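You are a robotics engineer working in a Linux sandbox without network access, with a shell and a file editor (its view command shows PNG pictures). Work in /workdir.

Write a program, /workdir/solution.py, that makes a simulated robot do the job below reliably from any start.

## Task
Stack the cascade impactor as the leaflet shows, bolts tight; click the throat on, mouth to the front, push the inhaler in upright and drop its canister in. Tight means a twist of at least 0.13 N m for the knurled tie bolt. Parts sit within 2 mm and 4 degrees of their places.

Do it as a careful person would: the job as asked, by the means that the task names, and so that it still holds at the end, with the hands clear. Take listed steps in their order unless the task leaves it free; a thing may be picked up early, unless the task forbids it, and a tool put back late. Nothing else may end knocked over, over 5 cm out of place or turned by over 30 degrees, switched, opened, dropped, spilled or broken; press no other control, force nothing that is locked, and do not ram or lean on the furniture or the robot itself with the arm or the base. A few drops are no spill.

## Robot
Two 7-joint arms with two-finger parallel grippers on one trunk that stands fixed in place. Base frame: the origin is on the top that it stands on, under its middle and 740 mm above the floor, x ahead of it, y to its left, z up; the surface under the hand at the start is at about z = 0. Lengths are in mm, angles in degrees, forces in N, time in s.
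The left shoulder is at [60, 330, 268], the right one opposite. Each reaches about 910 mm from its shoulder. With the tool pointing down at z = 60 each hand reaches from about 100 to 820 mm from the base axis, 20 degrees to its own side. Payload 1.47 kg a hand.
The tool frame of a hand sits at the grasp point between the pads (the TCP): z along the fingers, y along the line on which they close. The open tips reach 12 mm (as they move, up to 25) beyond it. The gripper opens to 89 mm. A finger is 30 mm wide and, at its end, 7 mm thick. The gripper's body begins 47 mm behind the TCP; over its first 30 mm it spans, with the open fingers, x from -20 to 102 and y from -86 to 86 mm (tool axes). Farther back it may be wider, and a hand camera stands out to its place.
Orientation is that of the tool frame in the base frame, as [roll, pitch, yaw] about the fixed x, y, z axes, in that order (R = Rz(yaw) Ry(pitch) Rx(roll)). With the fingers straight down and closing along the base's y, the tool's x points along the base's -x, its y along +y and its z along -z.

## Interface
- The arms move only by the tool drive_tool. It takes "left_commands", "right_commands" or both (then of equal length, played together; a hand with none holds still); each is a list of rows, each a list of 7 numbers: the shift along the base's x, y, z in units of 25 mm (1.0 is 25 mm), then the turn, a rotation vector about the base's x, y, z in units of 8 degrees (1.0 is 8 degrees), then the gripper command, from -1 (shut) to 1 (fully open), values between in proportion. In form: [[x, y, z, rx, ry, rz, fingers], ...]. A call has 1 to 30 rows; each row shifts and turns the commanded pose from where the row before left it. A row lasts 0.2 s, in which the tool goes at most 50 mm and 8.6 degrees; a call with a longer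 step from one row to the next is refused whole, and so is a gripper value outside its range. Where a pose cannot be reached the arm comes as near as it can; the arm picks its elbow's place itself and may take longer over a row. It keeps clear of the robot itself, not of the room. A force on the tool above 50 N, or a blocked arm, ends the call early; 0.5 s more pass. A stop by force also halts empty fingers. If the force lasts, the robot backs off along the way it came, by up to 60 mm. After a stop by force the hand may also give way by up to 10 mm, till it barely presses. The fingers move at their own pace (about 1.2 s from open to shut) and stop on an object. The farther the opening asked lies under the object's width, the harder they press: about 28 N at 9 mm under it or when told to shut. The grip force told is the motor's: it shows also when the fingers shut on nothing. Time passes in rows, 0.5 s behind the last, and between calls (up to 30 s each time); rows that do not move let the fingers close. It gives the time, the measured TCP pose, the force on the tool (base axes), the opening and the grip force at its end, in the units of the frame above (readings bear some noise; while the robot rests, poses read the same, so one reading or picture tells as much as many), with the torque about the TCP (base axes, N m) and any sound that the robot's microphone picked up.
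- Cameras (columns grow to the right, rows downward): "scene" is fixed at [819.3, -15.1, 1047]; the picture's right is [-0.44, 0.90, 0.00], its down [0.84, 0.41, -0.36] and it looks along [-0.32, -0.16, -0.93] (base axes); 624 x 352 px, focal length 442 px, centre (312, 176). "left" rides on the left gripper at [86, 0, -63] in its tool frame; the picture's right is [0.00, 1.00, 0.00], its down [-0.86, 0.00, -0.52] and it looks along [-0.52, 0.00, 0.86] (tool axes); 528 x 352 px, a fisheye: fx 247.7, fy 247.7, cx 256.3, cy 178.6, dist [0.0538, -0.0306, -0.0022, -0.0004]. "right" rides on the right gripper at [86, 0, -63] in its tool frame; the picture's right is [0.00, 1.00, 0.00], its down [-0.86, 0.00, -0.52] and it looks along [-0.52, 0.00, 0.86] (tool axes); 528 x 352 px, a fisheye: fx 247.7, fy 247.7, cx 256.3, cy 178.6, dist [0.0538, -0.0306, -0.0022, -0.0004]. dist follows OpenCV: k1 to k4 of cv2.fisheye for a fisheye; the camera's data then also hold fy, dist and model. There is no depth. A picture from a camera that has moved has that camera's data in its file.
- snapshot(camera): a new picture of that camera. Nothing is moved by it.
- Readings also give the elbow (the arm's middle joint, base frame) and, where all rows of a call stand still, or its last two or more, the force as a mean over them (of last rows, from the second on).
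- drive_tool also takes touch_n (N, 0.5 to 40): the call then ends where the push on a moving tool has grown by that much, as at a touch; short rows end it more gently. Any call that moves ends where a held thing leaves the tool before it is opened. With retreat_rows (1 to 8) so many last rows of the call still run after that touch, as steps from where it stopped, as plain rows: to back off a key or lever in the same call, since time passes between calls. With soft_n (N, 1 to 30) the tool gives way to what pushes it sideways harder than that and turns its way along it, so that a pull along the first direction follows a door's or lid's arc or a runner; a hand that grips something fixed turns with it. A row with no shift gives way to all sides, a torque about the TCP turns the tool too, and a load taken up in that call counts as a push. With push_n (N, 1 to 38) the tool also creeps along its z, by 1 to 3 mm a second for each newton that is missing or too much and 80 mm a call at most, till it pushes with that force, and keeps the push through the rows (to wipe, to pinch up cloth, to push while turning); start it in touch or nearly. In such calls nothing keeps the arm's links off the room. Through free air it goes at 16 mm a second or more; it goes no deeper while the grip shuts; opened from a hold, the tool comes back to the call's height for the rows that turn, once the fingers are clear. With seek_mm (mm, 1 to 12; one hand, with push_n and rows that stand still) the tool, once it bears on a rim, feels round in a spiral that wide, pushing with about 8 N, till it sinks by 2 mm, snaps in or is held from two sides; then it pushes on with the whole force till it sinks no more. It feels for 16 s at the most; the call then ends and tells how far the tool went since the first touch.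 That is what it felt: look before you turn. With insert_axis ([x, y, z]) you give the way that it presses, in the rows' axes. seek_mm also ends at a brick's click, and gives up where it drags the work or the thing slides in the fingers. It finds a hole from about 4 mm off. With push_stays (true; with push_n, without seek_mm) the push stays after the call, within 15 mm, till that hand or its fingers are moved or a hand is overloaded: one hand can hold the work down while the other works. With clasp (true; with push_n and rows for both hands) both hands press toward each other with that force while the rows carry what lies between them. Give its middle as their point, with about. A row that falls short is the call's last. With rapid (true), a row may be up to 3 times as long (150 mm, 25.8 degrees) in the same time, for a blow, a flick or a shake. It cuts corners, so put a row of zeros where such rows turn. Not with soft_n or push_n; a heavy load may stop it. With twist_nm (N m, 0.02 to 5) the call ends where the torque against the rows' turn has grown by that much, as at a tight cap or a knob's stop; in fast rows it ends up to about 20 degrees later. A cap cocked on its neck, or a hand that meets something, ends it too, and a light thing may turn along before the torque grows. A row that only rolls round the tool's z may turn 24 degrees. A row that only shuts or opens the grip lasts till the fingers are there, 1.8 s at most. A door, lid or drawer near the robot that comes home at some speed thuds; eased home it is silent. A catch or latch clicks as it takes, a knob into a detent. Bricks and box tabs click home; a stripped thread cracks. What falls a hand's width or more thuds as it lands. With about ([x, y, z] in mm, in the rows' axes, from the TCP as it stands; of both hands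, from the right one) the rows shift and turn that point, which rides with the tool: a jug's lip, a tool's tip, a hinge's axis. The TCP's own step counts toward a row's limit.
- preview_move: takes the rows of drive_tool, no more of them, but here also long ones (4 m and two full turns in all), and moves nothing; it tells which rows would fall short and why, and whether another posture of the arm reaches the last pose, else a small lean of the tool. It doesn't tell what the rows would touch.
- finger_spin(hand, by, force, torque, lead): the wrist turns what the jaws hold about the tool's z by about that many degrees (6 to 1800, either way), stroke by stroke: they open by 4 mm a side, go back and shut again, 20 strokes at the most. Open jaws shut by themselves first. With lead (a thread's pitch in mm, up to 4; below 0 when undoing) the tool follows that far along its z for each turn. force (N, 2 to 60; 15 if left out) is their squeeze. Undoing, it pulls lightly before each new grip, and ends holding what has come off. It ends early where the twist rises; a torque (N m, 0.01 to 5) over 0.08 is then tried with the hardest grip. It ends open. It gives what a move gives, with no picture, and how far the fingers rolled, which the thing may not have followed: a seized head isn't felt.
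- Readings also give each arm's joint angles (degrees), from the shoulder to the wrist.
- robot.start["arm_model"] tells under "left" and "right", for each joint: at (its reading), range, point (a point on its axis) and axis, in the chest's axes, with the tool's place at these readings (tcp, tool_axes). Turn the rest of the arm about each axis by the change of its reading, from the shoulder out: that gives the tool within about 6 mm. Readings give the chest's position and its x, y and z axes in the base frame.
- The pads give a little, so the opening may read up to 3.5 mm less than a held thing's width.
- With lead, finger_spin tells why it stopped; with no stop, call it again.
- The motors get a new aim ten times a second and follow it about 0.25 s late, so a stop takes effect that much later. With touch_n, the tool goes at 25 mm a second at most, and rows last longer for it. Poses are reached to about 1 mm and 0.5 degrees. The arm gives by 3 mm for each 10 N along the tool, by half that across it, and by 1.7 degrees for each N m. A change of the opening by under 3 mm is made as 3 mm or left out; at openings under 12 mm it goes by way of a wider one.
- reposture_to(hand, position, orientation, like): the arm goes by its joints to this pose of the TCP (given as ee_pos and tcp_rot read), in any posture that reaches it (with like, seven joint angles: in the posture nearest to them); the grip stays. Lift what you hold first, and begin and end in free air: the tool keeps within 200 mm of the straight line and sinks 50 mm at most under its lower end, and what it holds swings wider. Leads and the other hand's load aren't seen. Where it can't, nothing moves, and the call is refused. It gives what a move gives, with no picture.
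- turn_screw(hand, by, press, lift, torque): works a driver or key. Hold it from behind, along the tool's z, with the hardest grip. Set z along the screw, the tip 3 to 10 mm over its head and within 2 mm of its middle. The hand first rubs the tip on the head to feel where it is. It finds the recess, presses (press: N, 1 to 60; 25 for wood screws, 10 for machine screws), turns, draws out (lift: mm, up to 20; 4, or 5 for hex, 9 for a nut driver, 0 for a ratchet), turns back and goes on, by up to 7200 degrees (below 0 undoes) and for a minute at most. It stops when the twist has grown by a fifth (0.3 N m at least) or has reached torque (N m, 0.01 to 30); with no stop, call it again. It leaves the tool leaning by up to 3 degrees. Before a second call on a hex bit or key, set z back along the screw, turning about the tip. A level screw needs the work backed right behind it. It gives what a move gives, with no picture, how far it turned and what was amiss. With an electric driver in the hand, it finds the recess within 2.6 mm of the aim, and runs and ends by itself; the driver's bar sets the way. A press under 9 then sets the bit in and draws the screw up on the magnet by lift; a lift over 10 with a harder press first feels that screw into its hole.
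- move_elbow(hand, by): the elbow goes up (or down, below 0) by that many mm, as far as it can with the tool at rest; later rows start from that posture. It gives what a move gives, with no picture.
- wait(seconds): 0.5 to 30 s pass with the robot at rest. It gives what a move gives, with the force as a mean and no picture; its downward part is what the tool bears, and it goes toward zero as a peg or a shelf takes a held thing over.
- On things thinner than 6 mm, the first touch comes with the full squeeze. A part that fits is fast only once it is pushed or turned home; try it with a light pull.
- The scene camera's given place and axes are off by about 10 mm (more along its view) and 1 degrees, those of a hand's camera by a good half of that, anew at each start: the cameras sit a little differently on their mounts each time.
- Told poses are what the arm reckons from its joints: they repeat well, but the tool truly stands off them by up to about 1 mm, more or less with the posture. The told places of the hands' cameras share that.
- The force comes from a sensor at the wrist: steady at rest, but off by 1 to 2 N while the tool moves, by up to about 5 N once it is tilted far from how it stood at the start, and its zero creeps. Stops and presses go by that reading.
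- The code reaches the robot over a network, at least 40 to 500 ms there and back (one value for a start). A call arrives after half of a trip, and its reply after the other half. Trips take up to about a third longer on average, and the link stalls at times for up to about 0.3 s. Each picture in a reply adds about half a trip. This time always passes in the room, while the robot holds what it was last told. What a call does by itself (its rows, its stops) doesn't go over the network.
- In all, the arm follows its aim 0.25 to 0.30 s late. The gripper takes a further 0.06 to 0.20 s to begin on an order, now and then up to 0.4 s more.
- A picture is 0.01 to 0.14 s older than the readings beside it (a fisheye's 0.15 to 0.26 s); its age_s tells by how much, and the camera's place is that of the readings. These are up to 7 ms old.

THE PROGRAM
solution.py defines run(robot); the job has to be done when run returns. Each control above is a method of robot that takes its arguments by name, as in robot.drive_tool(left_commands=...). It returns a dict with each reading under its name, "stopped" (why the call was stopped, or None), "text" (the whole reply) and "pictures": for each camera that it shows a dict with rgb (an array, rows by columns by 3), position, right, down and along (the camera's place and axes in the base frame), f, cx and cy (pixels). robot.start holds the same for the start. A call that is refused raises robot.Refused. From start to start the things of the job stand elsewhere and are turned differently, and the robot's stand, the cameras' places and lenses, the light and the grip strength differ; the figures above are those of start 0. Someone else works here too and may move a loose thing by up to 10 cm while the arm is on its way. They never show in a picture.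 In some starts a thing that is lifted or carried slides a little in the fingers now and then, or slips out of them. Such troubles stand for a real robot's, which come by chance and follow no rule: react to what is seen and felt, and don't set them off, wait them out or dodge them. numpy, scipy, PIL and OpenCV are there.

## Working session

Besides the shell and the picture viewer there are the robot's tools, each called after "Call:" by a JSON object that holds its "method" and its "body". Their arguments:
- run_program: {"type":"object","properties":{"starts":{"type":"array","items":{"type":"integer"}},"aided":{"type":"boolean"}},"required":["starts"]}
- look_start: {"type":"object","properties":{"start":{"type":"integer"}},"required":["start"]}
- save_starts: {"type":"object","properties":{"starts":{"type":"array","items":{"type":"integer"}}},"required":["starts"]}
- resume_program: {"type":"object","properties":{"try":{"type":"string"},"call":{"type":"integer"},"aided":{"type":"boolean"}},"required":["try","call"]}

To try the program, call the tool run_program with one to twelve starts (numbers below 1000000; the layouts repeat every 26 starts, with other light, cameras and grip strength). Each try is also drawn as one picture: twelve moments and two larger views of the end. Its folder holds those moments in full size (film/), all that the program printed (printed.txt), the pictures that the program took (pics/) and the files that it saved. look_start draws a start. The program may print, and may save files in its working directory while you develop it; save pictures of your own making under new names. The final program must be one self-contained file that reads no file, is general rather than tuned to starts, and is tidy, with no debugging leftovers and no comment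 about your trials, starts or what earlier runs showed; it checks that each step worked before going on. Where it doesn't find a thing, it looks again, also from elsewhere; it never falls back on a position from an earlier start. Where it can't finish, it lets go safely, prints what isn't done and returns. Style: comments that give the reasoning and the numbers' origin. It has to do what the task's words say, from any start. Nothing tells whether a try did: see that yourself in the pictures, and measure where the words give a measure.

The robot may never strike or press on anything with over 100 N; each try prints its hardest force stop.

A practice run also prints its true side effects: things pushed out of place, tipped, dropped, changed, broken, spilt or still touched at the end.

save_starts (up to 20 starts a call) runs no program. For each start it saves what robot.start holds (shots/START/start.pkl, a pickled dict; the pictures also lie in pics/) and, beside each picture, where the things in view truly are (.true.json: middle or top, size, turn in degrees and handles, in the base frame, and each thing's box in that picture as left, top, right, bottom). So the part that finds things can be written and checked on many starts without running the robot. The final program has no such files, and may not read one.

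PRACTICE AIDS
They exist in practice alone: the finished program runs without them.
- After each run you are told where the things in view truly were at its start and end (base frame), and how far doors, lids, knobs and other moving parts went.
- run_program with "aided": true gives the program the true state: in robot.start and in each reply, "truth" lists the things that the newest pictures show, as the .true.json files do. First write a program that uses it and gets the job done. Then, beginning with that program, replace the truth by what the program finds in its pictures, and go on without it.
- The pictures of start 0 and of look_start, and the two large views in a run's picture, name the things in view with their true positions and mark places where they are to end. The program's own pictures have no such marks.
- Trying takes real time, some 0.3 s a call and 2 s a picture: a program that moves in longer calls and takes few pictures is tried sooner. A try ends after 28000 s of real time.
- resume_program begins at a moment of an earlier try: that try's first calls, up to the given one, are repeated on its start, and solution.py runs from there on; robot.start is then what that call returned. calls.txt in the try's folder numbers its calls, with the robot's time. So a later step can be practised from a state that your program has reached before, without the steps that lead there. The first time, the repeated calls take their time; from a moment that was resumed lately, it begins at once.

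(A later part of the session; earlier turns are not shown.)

```bash
cd /workdir; cat src/d_* src/e_* src/f_*
```

```text
# ---------------------------------------------------------------------------
# Finding things
# ---------------------------------------------------------------------------

class Map:
    """A square of the table as seen from above; rows run along y, columns along x."""

    def __init__(self, middle, radius, border, cell):
        span = np.arange(-radius - border, radius + border, cell)
        self.xy = np.stack(np.meshgrid(middle[0] + span, middle[1] + span), -1)
        self.cell, self.inside = cell, self.near(middle, radius)

    def near(self, place, radius):
        return np.linalg.norm(self.xy - place[:2], axis=2) < radius

    def paint(self, view, image, z):
        """A picture laid onto the level plane at z, and where it shows that plane."""
        pixels = view.pixels(np.dstack([self.xy, np.full(self.xy.shape[:2], z)]))
        return view.sample(image, pixels), np.float32(view.sample(view.clear, pixels) > 0)


def mean_under(image, stencil):
    return cv2.filter2D(image, -1, np.float32(stencil / np.abs(stencil).sum()),
                        borderType=cv2.BORDER_CONSTANT)


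class Ground(Map):
    """The colours round a place, by which the large things are found roughly: the boards and the
    base are dark, the base's label is yellow, and the leaflet is pale but not the table's hue."""

    def __init__(self, views, middle, radius):
        super().__init__(middle, radius, 240, 4)
        sums = seen = 0
        for view in views:
            rgb, shown = self.paint(view, view.rgb, BOARD_TOP)
            red, green, blue = cv2.split(rgb + 8)
            dimness = np.log(np.percentile(view.rgb[..., 1], 85) / green)
            pale = np.clip((0.7 - dimness) / 0.25, -1, 1)  # a board is a third as bright
            yellowness = np.minimum(red / 1.15, green) / blue * (red > green)
            redness = np.log(red / green)
            redness -= np.percentile(redness[pale * shown > 0.5], 15)
            paper = np.minimum((redness - 0.14) / 0.05, (1.1 - dimness) / 0.2)
            sums += shown * np.array([pale, np.clip(2 * (yellowness - 1.6), 0, 1),
                                      np.clip(paper, -1, 1)])
            seen += shown
        self.pale, self.yellow, self.paper = sums / np.maximum(seen, 1)

    def rate(self, shape, ahead, aside):
        """How well a shape fits at each place, up to 1: the strips on either side of its outline
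        are compared. `ahead` and `aside` are the places of a stencil's cells in its frame."""
        _, depth, _, width, _, _ = shape.blocks[0]
        if shape is LEAFLET:  # only its foot lies on the table
            outside = np.maximum(ahead, aside - width)
            return mean_under(self.paper, -np.sign(outside) * (outside < 24) * (ahead > -24))
        outside = np.maximum(np.abs(ahead) - depth, aside - width)
        scores = mean_under(self.pale, np.sign(outside) * (np.abs(outside) < 14))
        if shape is BASE:
            label = (np.abs(ahead - 36.5) < 6) & (aside < 25)
            return 0.7 * scores + 0.5 * mean_under(self.yellow, label)
        return scores

    def find(self, shape, others=()):
        """The likeliest place of a shape away from the others, as a thing, and its score."""
        allowed = np.all([self.inside] + [~self.near(other.place, 170) for other in others], axis=0)
        span = np.arange(-240, 241, self.cell)
        x, y = np.meshgrid(span, span)
        found = []
        for yaw in range(-180, 180, 6) if shape is BASE else range(-69, 70, 3):
            cos, sin, _ = heading(yaw)
            scores = self.rate(shape, x * cos + y * sin, np.abs(y * cos - x * sin)) * allowed
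            cell = np.unravel_index(scores.argmax(), scores.shape)
            found.append((Thing(shape, upright(at_height(self.xy[cell], 0), yaw)), scores[cell]))
        return max(found, key=lambda candidate: candidate[1])


def level_edges(shape, up):
    """Those edges of a shape that lie about level and show from most sides above it, when `up`
    is the upward direction in its frame. The points are given from its middle."""
    points, directions = shape.seen_from(shape.middle + 320 * up, sharp=True)
    aside = np.linalg.svd([up])[2][1]
    eyes = [shape.middle + 320 * up + 130 * turn(angle * up) @ aside for angle in range(0, 360, 60)]
    hidden = np.mean([shape.hides(points, eye) for eye in eyes], axis=0)
    kept = (hidden < 0.4) & (np.abs(directions @ up) < 0.65)
    return points[kept] - shape.middle, directions[kept]


class Area(Map):
    """Some views of a round stretch of the table, laid onto level planes at many heights. An edge
    lies at the same place in all the views on the plane of its own height only."""

    def __init__(self, arm, views, middle, radius, cell):
        super().__init__(middle, radius, 72, cell)
        self.arm, self.views = arm, views
        self.levels = np.arange(-8, 300, 2 * cell)
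        self.edges = np.zeros((len(self.levels), *self.inside.shape), np.complex64)
        self.painted = set()
        blurs = [0.4 * cell * view.focal[0] / length(middle - view.eye) for view in views]
        self.tones = [cv2.GaussianBlur(view.tone, (0, 0), blur) for view, blur in zip(views, blurs)]

    def paint_edges(self, level):
        """How the edges run on a plane, as a complex number of twice their normal's angle: near 1
        in size where all the views show the same clear edge."""
        field = seen = 0
        for view, tone in zip(self.views, self.tones):
            tone, shown = self.paint(view, tone, self.levels[level])
            tone = cv2.GaussianBlur(tone, (0, 0), 1 / self.cell)
            slope = np.gradient(tone, axis=1) + 1j * np.gradient(tone, axis=0)
            shown = cv2.erode(shown, np.ones((5, 5)))
            field += shown * np.sum(slope ** 2, 2) / (np.sum(np.abs(slope) ** 2, 2) + 0.08)
            seen += shown
        self.edges[level] = field / np.maximum(seen, 2)
        self.painted.add(level)

    def match(self, points, directions, cells):
        """The best of some cells for the middle of these edges, and their scores of up to 1. The
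        edges are tried in three lots, and each lot weeds out most of the cells."""
        rises, rows, columns = np.int32(np.round(points[:, ::-1] / self.cell / [2, 1, 1])).T
        size = len(self.xy)
        levels = np.arange(cells.min() // size ** 2, cells.max() // size ** 2 + 1)
        for level in set(np.add.outer(levels, np.unique(rises)).flat) - self.painted:
            self.paint_edges(np.clip(level, 0, len(self.levels) - 1))
        steps = (rises * size + rows) * size + columns
        along = np.exp(-2j * np.arctan2(directions[:, 1], directions[:, 0]))
        weights, scores = np.complex64(-along / len(points)), 0
        for lot, kept in enumerate((len(cells) // 8 + 300, len(cells) // 64 + 300, 300)):
            lookups = cells[:, None] + steps[lot::3]
            scores = scores + (self.edges.take(lookups, mode="clip") @ weights[lot::3]).real
            best = np.argpartition(-scores, min(kept, len(cells) - 1))[:kept]
            cells, scores = cells[best], scores[best]
        return cells, scores

    def sightings(self, kind, ups, allowed):
        """Poses of a part by its edges, the likeliest first. `ups` are the directions of its frame
        that may point up; `allowed` tells for each height and place whether its middle may."""
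        cells, found = np.flatnonzero(allowed & self.inside), []
        for up in ups:
            points, directions = level_edges(kind.shape, up)
            sparse = slice(None, None, 1 + len(points) // (120 // self.cell))
            tipped = Rotation.align_vectors([UP], [up])[0].as_matrix()
            period = kind.period if abs(up[2]) > 0.999 else 360
            # From one yaw to the next, its far ends move by three cells.
            step = math.degrees(3 * self.cell / np.hypot(*(points @ tipped.T).T[:2]).max())
            for yaw in np.arange(0, period or 1, step):
                axes = turn(yaw * UP) @ tipped
                best, scores = self.match(points[sparse] @ axes.T, directions[sparse] @ axes.T, cells)
                found += [(score, cell, axes) for score, cell in zip(scores, best) if score > 0.3]
        marks, taken = 30 * np.eye(3)[[0, 2] if kind.period else [2]], []
        for score, cell, axes in sorted(found, key=lambda sighting: -sighting[0]):
            level, row, column = np.unravel_index(cell, self.edges.shape)
            middle = at_height(self.xy[row, column], self.levels[level])
            ends = middle + np.vstack([marks, -marks]) @ axes.T
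            if all(np.abs(ends - other).max() > 12 for other in taken):  # not the same again
                taken.append(ends)
                yield Thing(kind.shape, Pose(middle - axes @ kind.shape.middle, axes)), score


def colours_on(views, thing, patch):
    """The colours of the pictures at those points of a patch that the thing doesn't hide."""
    points = patch.edges[:, :3]
    shown = [points[~thing.shape.hides(points, thing.own(view.eye))] for view in views]
    return np.vstack([view.colours(thing.point(own)) for view, own in zip(views, shown)])


# Hue, saturation and brightness as multiples of the boards' grey, which takes the light out of
# them; measured on the parts, in the darkest fifth of a patch.
COLOURS = {"black": (35, 0.25, 0.42), "grey": (30, 0.2, 1.0), "pale": (30, 0.17, 3.0),
           "table": (77, 0.28, 2.9), "red": (5, 0.78, 1.6), "orange": (20, 0.8, 1.9),
           "yellow": (45, 0.77, 2.0), "green": (126, 0.55, 1.1), "teal": (201, 0.62, 1.4),
           "blue": (225, 0.58, 1.3), "purple": (282, 0.49, 1.1)}


def colour_name(rgb):
    def spot(hue, saturation, value):
        return saturation * heading(hue) + 0.25 * math.log(value + 0.01) * UP

    hue, saturation, value = colorsys.rgb_to_hsv(*rgb)
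    seen = spot(360 * hue, saturation, value)
    return min(COLOURS, key=lambda name: length(spot(*COLOURS[name]) - seen))


# ---------------------------------------------------------------------------
# An arm
# ---------------------------------------------------------------------------

def camera_pose(picture):
    axes = np.transpose([picture[key] for key in ("right", "down", "along")])
    return Pose(picture["position"], Rotation.from_matrix(axes).as_matrix())


class Arm:
    """The readings, the camera and the moves of one arm."""

    def __init__(self, robot, side):
        self.robot, self.side = robot, side
        self.read(robot.start)
        self.camera = self.tool.inverse @ camera_pose(robot.start["pictures"][side])
        self.sign = 1 if side == "left" else -1
        self.shoulder = np.array(robot.start["chest position"]) + [60, 330 * self.sign, 0]
        self.asked = FULL_OPENING
        self.mount = np.zeros(6)
        self.grey = None  # the boards' colour as this camera gives it
        self.held = None  # the part in the fingers
        self.grip = None  # its pose in the tool's frame
        self.held_width = 0.0

    def reading(self, name):
        return np.array(self.reply[f"{self.side}_{name}"], float)

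    def read(self, reply):
        self.reply = reply
        axes = Rotation.from_euler("xyz", self.reading("tcp_rot"), degrees=True).as_matrix()
        self.tool = Pose(self.reading("ee_pos"), axes)

    @property
    def opening(self):
        return float(self.reading("opening"))

    @property
    def heard(self):
        """Whether a catch took during the last call."""
        return any(sound in str(self.reply.get("heard")) for sound in ("snap", "click"))

    def twist(self):
        """The torque about the upright, at rest."""
        self.stand(3)
        return self.reading("ft_torque")[2]

    def outward_yaw(self, place):
        """The yaw with the camera on the far side; the wrist rolls as far either way from it."""
        return bearing(place - self.shoulder) + 180

    def roll(self, pose):
        return wrap(pose.yaw - self.outward_yaw(pose.place))

    def roll_now(self):
        """Like roll, but beyond half a turn too: the last joint tells which way it has gone."""
        joint = self.sign * self.reading("joint angles")[6]
        return joint + wrap(self.roll(self.tool) - joint)

    def spare_reach(self, pose):
        """The wrist's joint lies 247 mm behind the TCP and 76 mm aside, and the elbow is straight
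        when it is 649 mm from the shoulder (from the arm's model)."""
        way = pose.point([0, 0, -246.8]) - self.shoulder
        along = way @ pose.axes[:, 2]
        return 649 - math.hypot(along, math.sqrt(way @ way - along ** 2) - 76)

    def look(self):
        picture = self.robot.snapshot(camera=self.side)["pictures"][self.side]
        self.tool = camera_pose(picture) @ self.camera.inverse  # it has settled since the last move
        view = View(picture, self.mount)
        view.mask_gripper(self.tool, self.opening)
        view.tool = self.tool  #DEV
        return view

    def drive(self, steps, **options):
        """Plays rows of a shift and a turn each. Returns why they were stopped, if they were."""
        fingers = 2 * self.asked / FULL_OPENING - 1
        rows = [[*map(float, step / [25, 25, 25, 8, 8, 8]), fingers] for step in np.array(steps)]
        for first in range(0, len(rows), 30):
            commands = {f"{self.side}_commands": rows[first:first + 30]}
            self.read(self.robot.drive_tool(**commands, **options))
            if self.reply["stopped"]:
                break
        if self.reply["stopped"] or self.reply.get("heard"): trace("   stop", str(self.reply["stopped"]).replace("the force on the tool changed by as much as was asked; the commanded pose now lies on the row's line, as far along as the tool got", "touch"), self.reply.get("heard"), self.opening)  #DEV
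        if self.held:
            self.held.put(self.tool @ self.grip)
            if self.opening < 0.8 * self.held_width:
                self.held = None
                raise Lost
        return self.reply["stopped"]

    def stand(self, rows=1, **options):
        return self.drive(np.zeros((rows, 6)), **options)

    def set_opening(self, opening):
        self.asked = opening
        self.stand()

    def shift(self, way, pace=30.0, **options):
        count = max(1, math.ceil(length(way) / pace))
        return self.drive([[*np.divide(way, count), 0, 0, 0]] * count, **options)

    def way_to(self, goal, pace):
        """Poses along a straight line, a row apart, rolling the way that the wrist has room."""
        tool = self.tool
        start_yaw = self.outward_yaw(tool.place) + self.roll_now()
        swing = self.outward_yaw(goal.place) + self.roll(goal) - start_yaw
        unrolled = turn(-start_yaw * UP) @ tool.axes
        tilt = turn_between(unrolled, turn(-goal.yaw * UP) @ goal.axes)
        way = goal.place - tool.place
        count = max(1, math.ceil(max(length(way) / pace, math.hypot(swing, length(tilt)) / 8.2)))
        return [Pose(tool.place + share * way,
                     turn((start_yaw + share * swing) * UP) @ turn(share * tilt) @ unrolled)
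                for share in np.linspace(0, 1, count + 1)]

    def follow(self, poses, pace, **options):
        """Goes through some poses, at most pace mm a row."""
        steps = []
        for before, after in zip(poses, poses[1:]):
            step = np.r_[after.place - before.place, turn_between(before.axes, after.axes)]
            count = max(1, math.ceil(length(step[:3]) / pace))
            steps += [step / count] * count
        return self.drive(steps, **options)

    def move(self, goal, pace, **options):
        return self.follow(self.way_to(goal, pace), pace, **options)

    def go(self, goal, within=4.0, pace=40.0):
        """Moves through free air, and makes sure of having arrived."""
        for _ in range(3):
            stopped = self.move(goal, pace)
            if stopped:
                raise Trouble(f"the {self.side} arm was stopped: {stopped}")
            miss = length(goal.place - self.tool.place)
            askew = length(turn_between(self.tool.axes, goal.axes))
            if miss < within and askew < max(within, 0.6):
                return
        if miss > within + 1.5 or askew > within + 1.5:
            raise Trouble(f"the {self.side} arm does not reach {goal.place.round()}")

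    def let_go(self, room):
        self.held = None
        self.set_opening(min(self.opening + room, FULL_OPENING))

    def lift_elbow(self):
        """Left to itself the elbow drifts aside and down, till the forearm meets the leaflet.
        The fifth joint reads about 0 while the elbow is on top."""
        if abs(self.reading("joint angles")[4]) > 20:
            before = self.reading("joint angles")  #DEV
            self.read(self.robot.move_elbow(hand=self.side, by=200))
            trace("   elbow", self.side, before.round(), self.reading("joint angles").round(), self.reply["stopped"])  #DEV


# ---------------------------------------------------------------------------
# The parts
# ---------------------------------------------------------------------------

ANY_WAY = tuple(range(0, 360, 15))
ON_END = turn([90, 0, 0])


class Hold(NamedTuple):
    """Where the pads can take a part, whichever way it lies."""
    middle: tuple                 # the point between them
    width: float
    twists: tuple = ()            # the tool's yaws against the part's; none if it is round there
    axes: np.ndarray = np.eye(3)  # ON_END: they close along its axis instead


class Kind(NamedTuple):
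    name: str
    shape: Shape
    colours: tuple           # pairs of a patch and the names that its colour may have
    holds: tuple             # for when it has fallen; the rest is for when it stands
    width: float             # the opening that is read with it in the fingers
    tips: float              # how far over its foot the fingertips hold it
    period: int = 0          # it looks the same after this turn; 0 if it is round
    twists: tuple = ANY_WAY  # the tool's yaws against its own in which it is held
    ahead: float = 0.0       # how far in front of its axis it is held
    stand: Shape = None      # what it stands in, if it cannot by itself


def round_holds(z, width, height):
    return Hold((0, 0, z), width), Hold((0, 0, height / 2), height, (0, 180), ON_END)


def stage_kind(colour):
    return Kind(f"{colour} stage", STAGE, ((ring(25.2, 18) + ring(27, 14), {colour}),),
                round_holds(10.5, 53.5, 22), 53.5, 4)


DARK = {"black", "grey"}
STAGE_KINDS = [stage_kind(c) for c in ("purple", "blue", "green", "yellow", "orange", "red")]
FILTER_KIND = Kind("filter", FILTER, ((ring(10, 11.2), {"pale"}), (ring(18, 4), {"black"})),
                   round_holds(6, 36, 11.5), 36, 6)
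CUP_KIND = Kind("cup", CUP, ((ring(10, 12), {"pale"}),), round_holds(6, 36, 12), 36, 6)
CONE_KIND = Kind("cone", CONE, ((ring(13, 36.4), {"pale"}),),
                 (Hold((0, 0, 7), 54, (90, 270)), Hold((0, 0, 30), 30)), 54, 4, 180, (90, 270))
BOLT_KIND = Kind("bolt", BOLT, ((ring(6, 120.2), DARK),),
                 (Hold((0, 0, 113), 21.8), Hold((0, 0, 80), 5)), 21.8, 107.5, stand=SLEEVE)
THROAT_KIND = Kind("throat", THROAT, ((rectangle(22, 31, 10, 49.8), {"red", "orange"}),),
                   (Hold((1, 0, 38), 30, (0, 180)), Hold((10.6, 0, 38), 51, (90, 270))),
                   30, 25, 360, (0, 180), stand=SOCKET)
# Held with the camera over its mouthpiece, and a little forward so that the fingers stay off
# the throat.
INHALER_KIND = Kind("inhaler", INHALER, ((ring(14.4, 40) + ring(14.4, 50), {"teal", "blue"}),),
                    round_holds(40, 28.3, 56), 28.3, 8, 360, (0,), 3)
CANISTER_KIND = Kind("canister", CANISTER, ((ring(6, 54.3), {"pale"}),),
                     round_holds(35, 22.7, 54.5), 22.7, 42)


class Grasp(Pose):
    """The tool's pose in a part's frame, given by the middle of its fingertips. The slant is its
    lean while the part stands, or lies on a side."""

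    def __init__(self, tips, axes, width, slant, toll):
        super().__init__(tips - tip_reach(width) * axes[:, 2], axes)
        self.width, self.slant, self.toll = width, slant, toll


class Part(Thing):
    def __init__(self, kind):
        super().__init__(kind.shape, upright(np.zeros(3)))
        self.kind = kind
        self.found = False
        self.standing = True  # upright on a board or the table
        self.finder = None    # the arm that found it
        self.origin = None    # the pose from which it was taken

    @property
    def freedoms(self):
        return SLIDE if self.standing and not self.kind.period else SLIDE_AND_TURN

    def standing_grasps(self):
        """Upright ones are best. A leaning finger's corner dips, so it holds higher."""
        kind = self.kind
        for twist, lean in itertools.product(kind.twists, range(-24, 25, 6)):
            tips = [kind.ahead * (1 + abs(lean) / 8), 0,
                    kind.tips + 15 * abs(math.sin(math.radians(lean)))]
            yield Grasp(tips, attitude(twist, lean), kind.width, lean, (lean / 6) ** 2)

    def fallen_grasps(self):
        """All those that close about level. Near the table, only a corner of the pads may get
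        at the part; it is better held deep in their middle."""
        for rank, hold in enumerate(self.kind.holds):
            twists = hold.twists or bearing(self.axes[2]) + np.array(ANY_WAY)
            for twist, slant in itertools.product(twists, range(0, 360, 10)):
                axes = hold.axes @ attitude(twist, slant)
                lean = lean_of(self.axes @ axes)
                cant = math.degrees(math.asin(np.clip(self.axes[2] @ axes[:, 1], -1, 1)))
                if LEAST_LEAN <= lean <= MOST_LEAN and abs(cant) < 25:
                    toll = 5 * rank + ((lean - 15) / 20) ** 2 + (cant / 4) ** 2
                    for aside, depth in itertools.product((-11, -6, 0, 6, 11), (0, 3, 7, 12)):
                        yield Grasp(hold.middle + axes @ [aside, 0, depth], axes, hold.width, slant,
                                    toll + (aside / 6) ** 2 + ((12 - depth) / 4) ** 2)


class Seat:
    """Where a part belongs: a place in the frame of its host, with a way out from it. The part
    is lined up by a picture `far` mm out, and goes on by touch from `near` mm out."""

    def __init__(self, host, place, far, near, way=UP, facing=None, sag=None):
        self.host, self.far, self.near = host, far, near
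        self.place, self.way = np.array(place, float), np.array(way, float)
        self.facing = facing  # about which yaw of the tool, against the host's, it is in sight
        self.sag = sag        # how the part moves once it is let go
        self.spin = 0.0       # the part's yaw against the host's

    def pose(self, out=0.0):
        """The part's pose that many mm before it is home."""
        return self.host @ upright(self.place + out * self.way, self.spin)

    def hover(self):
        return self.pose(self.far)

    def rest(self):
        return self.pose() @ self.sag if self.sag else self.pose()

    @property
    def inward(self):
        return -self.host.axes @ self.way

    def short_of(self, part):
        """How many mm the part still has to go."""
        return float((self.host.own(part.place) - self.place) @ self.way)

    def poses_for(self, part, grasp):
        """The poses in which a part that is held so can be put in."""
        for spin in range(0, 360, part.kind.period or 15):
            if self.facing is None or abs(wrap(spin + grasp.yaw - self.facing)) < 46:
                yield self.host @ upright(self.place, spin)

    def has(self, part):
        """Whether the part is in its place, as the task measures it."""
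        rest = self.rest()
        yaw = wrap(part.yaw - rest.yaw, part.kind.period) if part.kind.period else 0
        return length(part.place - rest.place) < 2 and max((rest.inverse @ part).tilt, abs(yaw)) < 4
```

```bash
cd /workdir; cat src/g_* src/h_*
```

```text
# ---------------------------------------------------------------------------
# The bench: what lies where, and how the hands get about over it
# ---------------------------------------------------------------------------

class Bench:
    def __init__(self, robot):
        self.robot = robot
        self.arms = [Arm(robot, "left"), Arm(robot, "right")]
        self.stages = [Part(kind) for kind in STAGE_KINDS]
        self.cups = [Part(CUP_KIND) for _ in range(5)]
        self.bolts = [Part(BOLT_KIND) for _ in range(2)]
        self.filter, self.cone, self.throat, self.inhaler, self.canister = map(
            Part, (FILTER_KIND, CONE_KIND, THROAT_KIND, INHALER_KIND, CANISTER_KIND))
        # In the order of the search: a small outline also fits inside a larger part.
        self.loose = [*self.stages, self.cone, self.throat, self.inhaler, *self.bolts,
                      self.canister, self.filter, *self.cups]
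        self.trunk = Thing(TRUNK, upright(np.zeros(3)))
        self.leaflet = None
        self.boards = []
        self.stands = []    # the sleeves and the socket on the boards
        self.stack = None   # the base with what is stacked on it
        self.fittings = []  # the parts that sit on the stack off its axis, or turned

    def things(self, without=None):
        things = [self.trunk, self.leaflet, *self.boards, *self.stands, self.stack, *self.fittings]
        things += [part for part in self.loose if part.found]
        return [thing for thing in things if thing not in (None, without)]

    def screens(self, thing):
        """What may hide some of a thing."""
        return [other for other in self.things(without=thing) if other is not self.leaflet
                and other not in self.boards and apart(other.place, thing.place) < 150]

    def nearest_arm(self, place):
        return min(self.arms, key=lambda arm: apart(arm.shoulder, place))

    def use(self, arm):
        for other in self.arms:
            if other is not arm:
                self.park(other)
        return arm

    def park(self, arm):
        """Out of the other arm's way, and above the leaflet."""
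        place = at_height(arm.shoulder + [370, 100 * arm.sign, 0], 330)
        if length(place - arm.tool.place) > 20:
            roll = np.clip(arm.roll_now(), -110, 110)
            self.travel(arm, Pose(place, attitude(arm.outward_yaw(place) + roll)), 290)

    def travel(self, arm, goal, lowest=0.0):
        """Takes the tool to a pose, over whatever is in the way. A part is carried gently and no
        higher than it must be, so that it has not far to fall."""
        relief = Relief(self.things(without=arm.held))
        hull = hand_hull(round(arm.opening if arm.held else max(arm.opening, arm.asked)))
        room, pace = (10, 20) if arm.held else (22, 40)
        if arm.held:
            hull = np.vstack([hull, arm.grip.point(arm.held.shape.corners)])
        way = arm.way_to(goal, pace)
        line = np.array([pose.place[2] for pose in way])
        needed = line + [room - relief.headroom(pose.point(hull), 14) for pose in way]
        needed = maximum_filter1d(np.maximum(needed, lowest), 3)  # the arm cuts corners
        ends = [0, -1] if arm.held else slice(None)
        needed[ends] = np.maximum(needed, line)[ends]
        heights = np.minimum(np.maximum.accumulate(needed), np.maximum.accumulate(needed[::-1])[::-1])
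        way = [Pose(at_height(pose.place, z), pose.axes) for pose, z in zip(way, heights)]
        stopped = arm.follow([arm.tool, way[0], *way], pace)
        if stopped:
            raise Trouble(f"the {arm.side} arm was stopped: {stopped}")
        arm.lift_elbow()
        if length(goal.place - arm.tool.place) > 2:
            arm.go(goal, pace=pace)

    def look_around(self, arm, middle, z, rolls):
        """Pictures of a place from several sides, from as near over it as the hand can get."""
        self.use(arm)
        if not arm.held:
            arm.asked = FULL_OPENING
        relief, views = Relief(self.things(without=arm.held)), []
        for roll in sorted(rolls, reverse=bool(arm.roll_now() > 0)):
            yaw = arm.outward_yaw(middle) + roll
            pose = Pose(at_height(middle - 0.08 * z * heading(yaw), z), attitude(yaw))
            for _ in range(40):
                if relief.headroom(pose.point(hand_hull(FULL_OPENING)), 14) < 22:
                    pose = pose.shifted(10 * UP)
                elif arm.spare_reach(pose) < 40:
                    pose = pose.shifted(10 * heading(arm.outward_yaw(pose.place)))
            # Things that have not been found yet are passed well above.
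            self.travel(arm, pose, 240 if apart(pose.place, arm.tool.place) > 80 else 0)
            views.append(arm.look())
        return views

    def survey(self):
        """Finds the large things from afar; then each hand looks over one board and the base,
        which also tells how its camera truly sits; then the parts are found."""
        self.find_large_things()
        areas = []
        for arm, board in zip(self.arms, self.boards):
            views = self.look_around(arm, board.place, 265, (-110, 0, 110))
            pairs = [self.look_around(arm, self.stack.place, z, (-90, 90)) for z in (180, 95)]
            self.calibrate(arm, board, views, pairs)
            areas.append(Area(arm, views, board.place, 170, 1))
            leaflet, score = Ground(views, self.leaflet.place, 50).find(LEAFLET)
            trace("leaflet", self.leaflet.place, self.leaflet.yaw, leaflet.place, leaflet.yaw, float(score))  #DEV
            if arm is self.nearest_arm(leaflet.place) and score > 0.6:
                self.leaflet = leaflet
        for part in self.loose:
            if not self.locate(part, areas):
                self.search(part)
            if part.kind.stand and part.standing:
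                self.stands.append(Thing(part.kind.stand, part))

    def find_large_things(self):
        picture = self.robot.start["pictures"]["scene"]
        for _ in range(3):
            ground, things, scores = Ground([View(picture)], np.array([400, -50, 0]), 500), [], []
            for shape in (BOARD, BOARD, BASE, LEAFLET):
                thing, score = ground.find(shape, things)
                things, scores = things + [thing], scores + [score]
            trace("large", np.array(scores))  #DEV
            if min(scores) > 0.42:
                *boards, self.stack, self.leaflet = things
                self.boards = sorted(boards, key=lambda board: -board.place[1])
                return
            for arm in self.arms:  # an arm may be in the way
                self.park(arm)
            picture = self.robot.snapshot(camera="scene")["pictures"]["scene"]
        raise Trouble("the boards, the base and the leaflet were not all found")

    def calibrate(self, arm, board, far, pairs):
        """Corrects the camera's mount till the board and the base stand at one place each in all
        the views. Edges can be mistaken at first, so the best of several beginnings is kept."""
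        views = far + sum(pairs, [])
        rough = [Ground(views, board.place, 60).find(BOARD)[0],
                 Ground(views, self.stack.place, 130).find(BASE)[0]]
        results = []
        for offset in np.vstack([np.zeros(3), 6 * np.eye(3), -6 * np.eye(3)]):
            arm.mount[:] = [*offset, 0, 0, 0]
            plates = [Thing(plate.shape, plate) for plate in rough]
            fit_together([(views, plate) for plate in plates], SLIDE_AND_TURN,
                         (24, 18, 13, 9, 6, 4, 2, 1.5), mount=arm.mount)
            score = np.mean([agreement(views, plate) for plate in plates])
            results.append((score, arm.mount.copy(), plates))
        score, arm.mount[:], plates = max(results, key=lambda result: result[0])
        trace("calibrated", arm.side, arm.mount, np.array([r[0] for r in results]), plates[1].place, plates[1].yaw)  #DEV
        if score < 0.5:
            raise Trouble(f"the {arm.side} camera's pictures do not fit the board and the base")
        board.put(plates[0])
        self.stack.put(plates[1])
        # The arm's own error changes with its posture, but not as the wrist rolls. So the base
        # may stand a little differently for each pair of views from opposite sides.
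        scenes = [(far, board)] + [(pair, Thing(BASE, self.stack)) for pair in pairs]
        fit_together(scenes, SLIDE, (3, 2, 1.5, 1.5), mount=arm.mount)
        trace("   then", arm.mount, *[thing.place for _, thing in scenes[1:]])  #DEV
        surface = board.point(lattice(((-115, 115), (-115, 115), (BOARD_TOP, BOARD_TOP)), 20))
        arm.grey = np.median(np.vstack([view.colours(surface) for view in far]), axis=0)

    def has_colours(self, area, thing, kind):
        for patch, names in kind.colours:
            colours = colours_on(area.views, thing, patch) / area.arm.grey
            if len(colours) < 5 or colour_name(np.percentile(colours, 20, 0)) not in names:
                return False
        return True

    def locate(self, part, areas):
        """Finds a part that stands on a board, clear of the things that are known."""
        relief, seen = Relief(self.things(without=part)), []
        for area in areas:
            allowed = np.zeros(area.edges.shape, bool)
            level = np.abs(area.levels - BOARD_TOP - part.shape.middle[2]).argmin()
            allowed[level] = relief.heights(area.xy, 10) == BOARD_TOP
            sightings = itertools.islice(area.sightings(part.kind, [UP], allowed), 8)
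            seen += [(score, thing, area) for thing, score in sightings]
        for score, thing, area in sorted(seen, key=lambda sighting: -sighting[0]):
            thing = Thing(part.shape + (part.kind.stand or Shape()),
                          Pose(at_height(thing.place, BOARD_TOP), thing.axes))
            if (fit(area.views, thing, part.freedoms, (3, 2, 1.5)) > 0.55
                    and self.has_colours(area, thing, part.kind)):
                part.put(thing)
                part.found, part.finder = True, area.arm
                trace("located", part.kind.name, part.place, part.yaw, float(score), agreement(area.views, thing))  #DEV
                return True
        return False

    def search(self, part):
        raise Trouble(f"the {part.kind.name} was not found")


# ---------------------------------------------------------------------------
# Taking a part and bringing it to its seat
# ---------------------------------------------------------------------------

def awkwardness(arm, tool, width, relief):
    """What it costs to have the tool there: crowding by other things, a nearly straight arm, and
    a wrist near the end of its roll (175 degrees; less when the tool leans)."""
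    spare = min(arm.spare_reach(tool), arm.spare_reach(tool.shifted(70 * UP)))
    roll = abs(arm.roll(tool))
    if spare < 14 or roll > 165 - abs(lean_of(tool.axes)) / 3:
        return math.inf
    crowding = relief.crowding(tool.point(hand_hull(width + 12)))
    return crowding + (max(35 - spare, 0) / 10) ** 2 + (roll / 110) ** 4


class Handling(Bench):
    def plan(self, part, seat):
        """Chooses an arm and a grasp, and where the part goes: to its seat (None) or, if it has
        fallen, to a free place first. There it stands up, or is a quarter turn nearer to it."""
        def to_seat(arm, grasp):
            if LEAST_LEAN <= wrap(grasp.slant) <= MOST_LEAN and abs(grasp.axes[2, 1]) < 0.01:
                yield 0, seat.poses_for(part, grasp), True

        def aside(arm, grasp):
            if part.kind.stand:
                yield from to_seat(arm, grasp)
            for lean in wrap(grasp.slant + np.arange(0, 360, 90)):
                if LEAST_LEAN <= lean <= MOST_LEAN:
                    rest = Thing(part.shape, Pose(np.zeros(3), attitude(0, lean) @ grasp.axes.T))
                    rest.place = -at_height(rest.middle, rest.corners[:, 2].min())
                    turns = round(rest.tilt / 90)
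                    if turns or not part.kind.stand:
                        toll = 60 * turns + ((lean - 15) / 20) ** 2
                        yield toll, (place @ rest for place in places[arm]), False

        choice = part.standing and self.choose(part, part.standing_grasps(), to_seat)
        if not choice:
            places = {arm: self.free_places(arm, part) for arm in self.arms}
            choice = self.choose(part, part.fallen_grasps(), aside)
        if not choice:
            raise Trouble(f"neither hand can take the {part.kind.name} to its place")
        arm, grasp, goal, seated = choice
        seat.spin = goal.yaw - seat.host.yaw
        return arm, grasp, None if seated else goal

    def choose(self, part, grasps, goals):
        """The least awkward arm, grasp and goal; `goals` offers lots of them with a toll each."""
        here, there = Relief(self.things()), Relief(self.things(without=part))
        takings = [(grasp.toll + awkwardness(arm, part @ grasp, grasp.width, here)
                    + (0 if arm is part.finder else 6), arm, grasp)
                   for grasp, arm in itertools.product(grasps, self.arms)]
        least, choice = 300, None
        for cost, arm, grasp in sorted(takings, key=lambda taking: taking[0]):
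            for toll, poses, seated in goals(arm, grasp) if cost < least else ():
                for pose in poses if cost + toll < least else ():
                    total = cost + toll + awkwardness(arm, pose @ grasp, grasp.width, there)
                    if total < least:
                        least, choice = total, (arm, grasp, pose, seated)
                        info = (arm.side, "toll %.0f take %.0f goal %.0f total %.0f" % (grasp.toll, cost, toll, total), "lean %.0f %.0f" % (lean_of((part @ grasp).axes), lean_of((pose @ grasp).axes)), "roll %.0f %.0f" % (arm.roll(part @ grasp), arm.roll(pose @ grasp)), grasp.width, pose.place, "tilt %.0f %.0f" % (part.tilt, pose.tilt))  #DEV
        trace("plan", part.kind.name, *(info if choice else ()))  #DEV
        return choice

    def free_places(self, arm, part):
        """Some level places, each with a yaw at which the hand can lean far either way. The table
        surely is there between the boards and the trunk."""
        relief, radius = Relief(self.things(without=part)), part.shape.radius + 20
        corners = np.vstack([board.corners for board in self.boards] + [self.trunk.place])
        table = cv2.convexHull(np.float32(corners[:, :2]))
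        disc = np.array([r * heading(a) for r in np.arange(0, radius, 6) for a in range(0, 360, 10)])
        places = []
        for place in lattice(((240, 660), (-500, 340), (0, 0)), 30):
            heights = relief.heights(place + disc)
            if (cv2.pointPolygonTest(table, tuple(place[:2]), True) > radius
                    and heights.min() == heights.max() <= BOARD_TOP):
                place = at_height(place, heights[0])
                for yaw in range(0, 360, 30):
                    tools = [Pose(place + 35 * UP, attitude(yaw, lean)) for lean in (-30, 60)]
                    cost = sum(awkwardness(arm, tool, 70, relief) for tool in tools)
                    places.append((cost + apart(place, part.place) / 100, upright(place, yaw)))
        return [place for _, place in sorted(places, key=lambda option: option[0])[:8]]

    def see(self, view, part, freedoms, doubt=0):
        """Refines a part's pose by a picture. Returns whether the picture bears it out. Where its
        place is in doubt by some mm, its rings can be mistaken for each other; a poor fit is then
        begun anew from places round about."""
        best, score = None, 0
        for way in [np.zeros(3)] + [doubt * heading(a) for a in range(0, 360, 60) if doubt]:
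            if score < 0.75:
                guess = Thing(part.shape, part.shifted(way))
                agreed = fit([view], guess, freedoms, screens=self.screens(part))
                if agreed > score + 0.05:
                    best, score = guess, agreed
        trace("   see", part.kind.name, best and part.own(best.place), best and wrap(best.yaw - part.yaw), score)  #DEV
        if score > 0.5:
            part.put(best)
        return score > 0.5

    def take(self, arm, part, grasp):
        """Looks at the part from above and from close by, and grips it. Returns whether it is
        held; it may no longer be at its place."""
        def above(height):
            tool = part @ grasp
            away = UP - tool.axes[2, 1] * tool.axes[:, 1]  # along the pads
            return tool.shifted(height * away / away[2])

        self.use(arm).asked = grasp.width + 14
        tips = (part @ grasp).point([[x, 0, tip_reach(grasp.width)] for x in (-15, 15)])[:, 2].min()
        over = part.top - tips  # this far up, the fingers are clear of it
        self.travel(arm, above(max(over + 25, 75 - tips)))
        part.found = self.see(arm.look(), part, part.freedoms, doubt=3)
        if part.found:
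            arm.go(above(over + 12))
            part.found = self.see(arm.look(), part, part.freedoms)
        if part.found:
            arm.go(above(over + 6), within=0.8)
            if not arm.move(above(0), pace=5, touch_n=6) and self.grip(arm, part, grasp):
                return True
            arm.go(above(over + 25), pace=15)
        return False

    def grip(self, arm, part, grasp):
        """Shuts the fingers round the part and measures how it lies in them."""
        arm.set_opening(0)
        trace("   gripped", arm.opening, float(arm.reading("grip_force")), arm.tool.place - (part @ grasp).place)  #DEV
        part.axes = turn((arm.tool.yaw - (part @ grasp).yaw) * UP) @ part.axes  # the pads square it
        if abs(arm.opening - grasp.width) > 2.5 or not self.see(arm.look(), part, SLIDE):
            arm.set_opening(grasp.width + 14)
            return False
        arm.held, arm.grip, arm.held_width = part, arm.tool.inverse @ part, arm.opening
        part.origin = Pose(part.place, part.axes)
        return True

    def carry(self, arm, goal):
        self.travel(arm, goal @ arm.grip.inverse)

    def release(self, arm):
        """Lets go, and goes up till the fingertips are 25 mm over the part."""
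        rise = arm.held.top + 25 - arm.tool.point([0, 0, tip_reach(arm.opening)])[2]
        arm.let_go(10)
        arm.shift(rise * UP, pace=15)

    def set_down(self, arm, pose):
        """Lowers the part that is held to a pose, by touch, and lets go."""
        part = arm.held
        drop = 12 + (part.kind.stand.top if part.kind.stand and pose.tilt < 5 else 0)
        self.carry(arm, pose.shifted(drop * UP))
        arm.shift(-(drop + 10) * UP, pace=2, touch_n=4)
        trace("   set down", part.place - pose.place, arm.reading("force"), arm.reading("joint angles"))  #DEV
        self.release(arm)
        part.put(pose)

    def see_stack(self, views, rough=None):
        """Refines the pose of the stack, if the pictures bear it out; the fittings go along. Only
        the base's edges count, so that the errors of the stages' places don't add up."""
        stack = Thing(self.stack.shape, rough or self.stack)
        screens = self.fittings + [arm.held for arm in self.arms if arm.held]
        score = fit(views, stack, SLIDE_AND_TURN, screens=screens)
        trace("   stack", stack.place[:2], stack.yaw, score)  #DEV
        if score <= 0.5:
            return False
        for fitting in self.fittings:
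            fitting.put(stack @ self.stack.inverse @ fitting)
        self.stack.put(stack)
        return True

    def find_stack(self, arm):
        """Looks for the stack from several sides; it stands loose and may have been moved."""
        top = max(thing.top for thing in (self.stack, *self.fittings))
        hanging = length(arm.grip.place) if arm.held else 25
        for rolls in ((-70, 0, 70), (-120, -40, 40, 120)):
            trace("search stack")  #DEV
            views = self.look_around(arm, self.stack.place, max(top + hanging + 20, 180), rolls)
            rough, _ = Ground(views, self.stack.place, 130).find(BASE)
            if self.see_stack(views) or self.see_stack(views, rough):
                return
        raise Trouble("the stack was not found")

    def see_load(self, arm, view):
        """Measures how the part lies in the fingers now. Returns whether it has slid in them."""
        part, tool = arm.held, arm.tool
        before = tool @ arm.grip
        part.put(before)
        slid = not self.see(view, part, SLIDE) or length(part.place - before.place) > 1.8
        if slid:  # which way it went shows only in its size, so the best of several fits is kept
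            guesses = [Thing(part.shape, before.shifted(tool.axes @ way))
                       for way in lattice(((-5, 5), (0, 0), (-5, 5)), 5)]
            scores = [fit([view], guess, SHIFT, screens=self.fittings) for guess in guesses]
            part.put(guesses[np.argmax(scores)])
            trace("   SLID", (part.place - before.place) @ tool.axes, max(scores))  #DEV
        arm.grip = tool.inverse @ part
        return slid

    def see_host(self, view, seat):
        """Refines the pose of what has the seat. The throat hides the stack from over its mouth."""
        seen = seat.host in (self.throat, self.inhaler) or self.see_stack([view])
        if seat.host is self.stack:
            return seen
        return self.see(view, seat.host, SLIDE if seat.host is self.inhaler else SLIDE_AND_TURN)

    def line_up(self, arm, seat):
        """Brings the part in line with its seat. One picture shows both, so the errors of the
        camera's place fall out."""
        for _ in range(5):
            view = arm.look()
            if self.see_load(arm, view) and seat.host is self.stack:
                raise Slid  # these seats are so shallow that the height must be known
            if not self.see_host(view, seat):
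                self.find_stack(arm)
                self.carry(arm, seat.hover())
            elif length(seat.hover().place - arm.held.place) > 3:
                arm.go(seat.hover() @ arm.grip.inverse, within=1)
            else:
                arm.go(seat.pose(seat.near) @ arm.grip.inverse, within=0.5, pace=10)
                return
        raise Trouble(f"the {arm.held.kind.name} could not be lined up")

    def feel_home(self, arm, seat, force, beyond=3.0):
        """Moves the part along its way till it touches. Returns how far it then is from home."""
        arm.shift(seat.inward * (seat.short_of(arm.held) + beyond), pace=1.5, touch_n=force)
        trace("   felt", seat.host.own(arm.held.place) - seat.place, arm.reading("force"))  #DEV
        return seat.short_of(arm.held)

    def settle(self, arm, seat, force, rows=6):
        """Presses, giving way sideways, so that the seat's bevel centres the part. Returns how
        far it then is from home."""
        before = arm.tool  #DEV
        arm.stand(rows, push_n=force, soft_n=1, insert_axis=seat.inward.tolist())
        trace("   settled", seat.host.own(arm.held.place) - seat.place, "tool", before.own(arm.tool.place), turn_between(before.axes, arm.tool.axes), arm.reading("force"))  #DEV
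        return seat.short_of(arm.held)

    def seat_part(self, arm, seat, insert):
        """A picture doesn't tell well how far along its line of sight a part is. So where the
        part won't go in, it is next taken to lie higher or lower in the fingers."""
        self.carry(arm, seat.hover())
        for change in (0, 0, 1.5, -3, 4.5, -6, 3):
            if change and seat.host is self.stack:
                raise Slid
            sight = arm.grip.place - arm.camera.place
            arm.grip = arm.grip.shifted(change * sight / sight[2])
            self.line_up(arm, seat)
            if insert(arm, seat):
                return
            arm.shift(-seat.inward * (seat.far - seat.short_of(arm.held)), pace=6, soft_n=2)
        raise Trouble(f"the {arm.held.kind.name} does not go home")

    def is_seated(self, arm, part, seat):
        """Whether a picture shows the part at rest in its seat."""
        view = arm.look()
        self.see_host(view, seat)
        part.put(seat.rest())
        seen = self.see(view, part, SLIDE_AND_TURN if part in (self.cone, self.throat) else SLIDE)
        trace("   seated", seat.host.own(part.place) - seat.place)  #DEV
        return seen

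    def bring(self, part, seat, insert):
        """One go at bringing a part to its seat. Returns whether it is there."""
        arm, grasp, aside = self.plan(part, seat)
        if not self.take(arm, part, grasp):
            return False
        try:
            if aside:
                self.set_down(arm, aside)
            else:
                try:
                    self.seat_part(arm, seat, insert)
                except Slid:
                    print(f"The {part.kind.name} is set down, to be taken anew.")
                    self.set_down(arm, part.origin)
                    return False
                self.release(arm)
                if self.is_seated(arm, part, seat):
                    return True
        except Lost:
            print(f"The {part.kind.name} has slipped out of the fingers.")
            arm.set_opening(grasp.width + 10)
        part.found = False
        return False

    def install(self, part, seat, insert):
        """Takes a part to its seat and has `insert` put it in; looks for it anew where need be."""
        for _ in range(12):
            if not part.found:
                self.search(part)
            if seat.has(part) or self.bring(part, seat, insert):
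                self.loose.remove(part)
                return
        raise Trouble(f"the {part.kind.name} is not in its place")

    def let_go_safely(self):
        """Puts back what a hand still holds, or else lowers it onto what is under it."""
        for arm in self.arms:
            with contextlib.suppress(Trouble, Lost, self.robot.Refused):
                if arm.held:
                    self.set_down(arm, arm.held.origin)
            with contextlib.suppress(Trouble, Lost, self.robot.Refused):
                if arm.held:
                    arm.shift(-arm.held.place[2] * UP, pace=5, touch_n=4)
                arm.let_go(8)
                arm.shift(60 * UP, pace=15)
```

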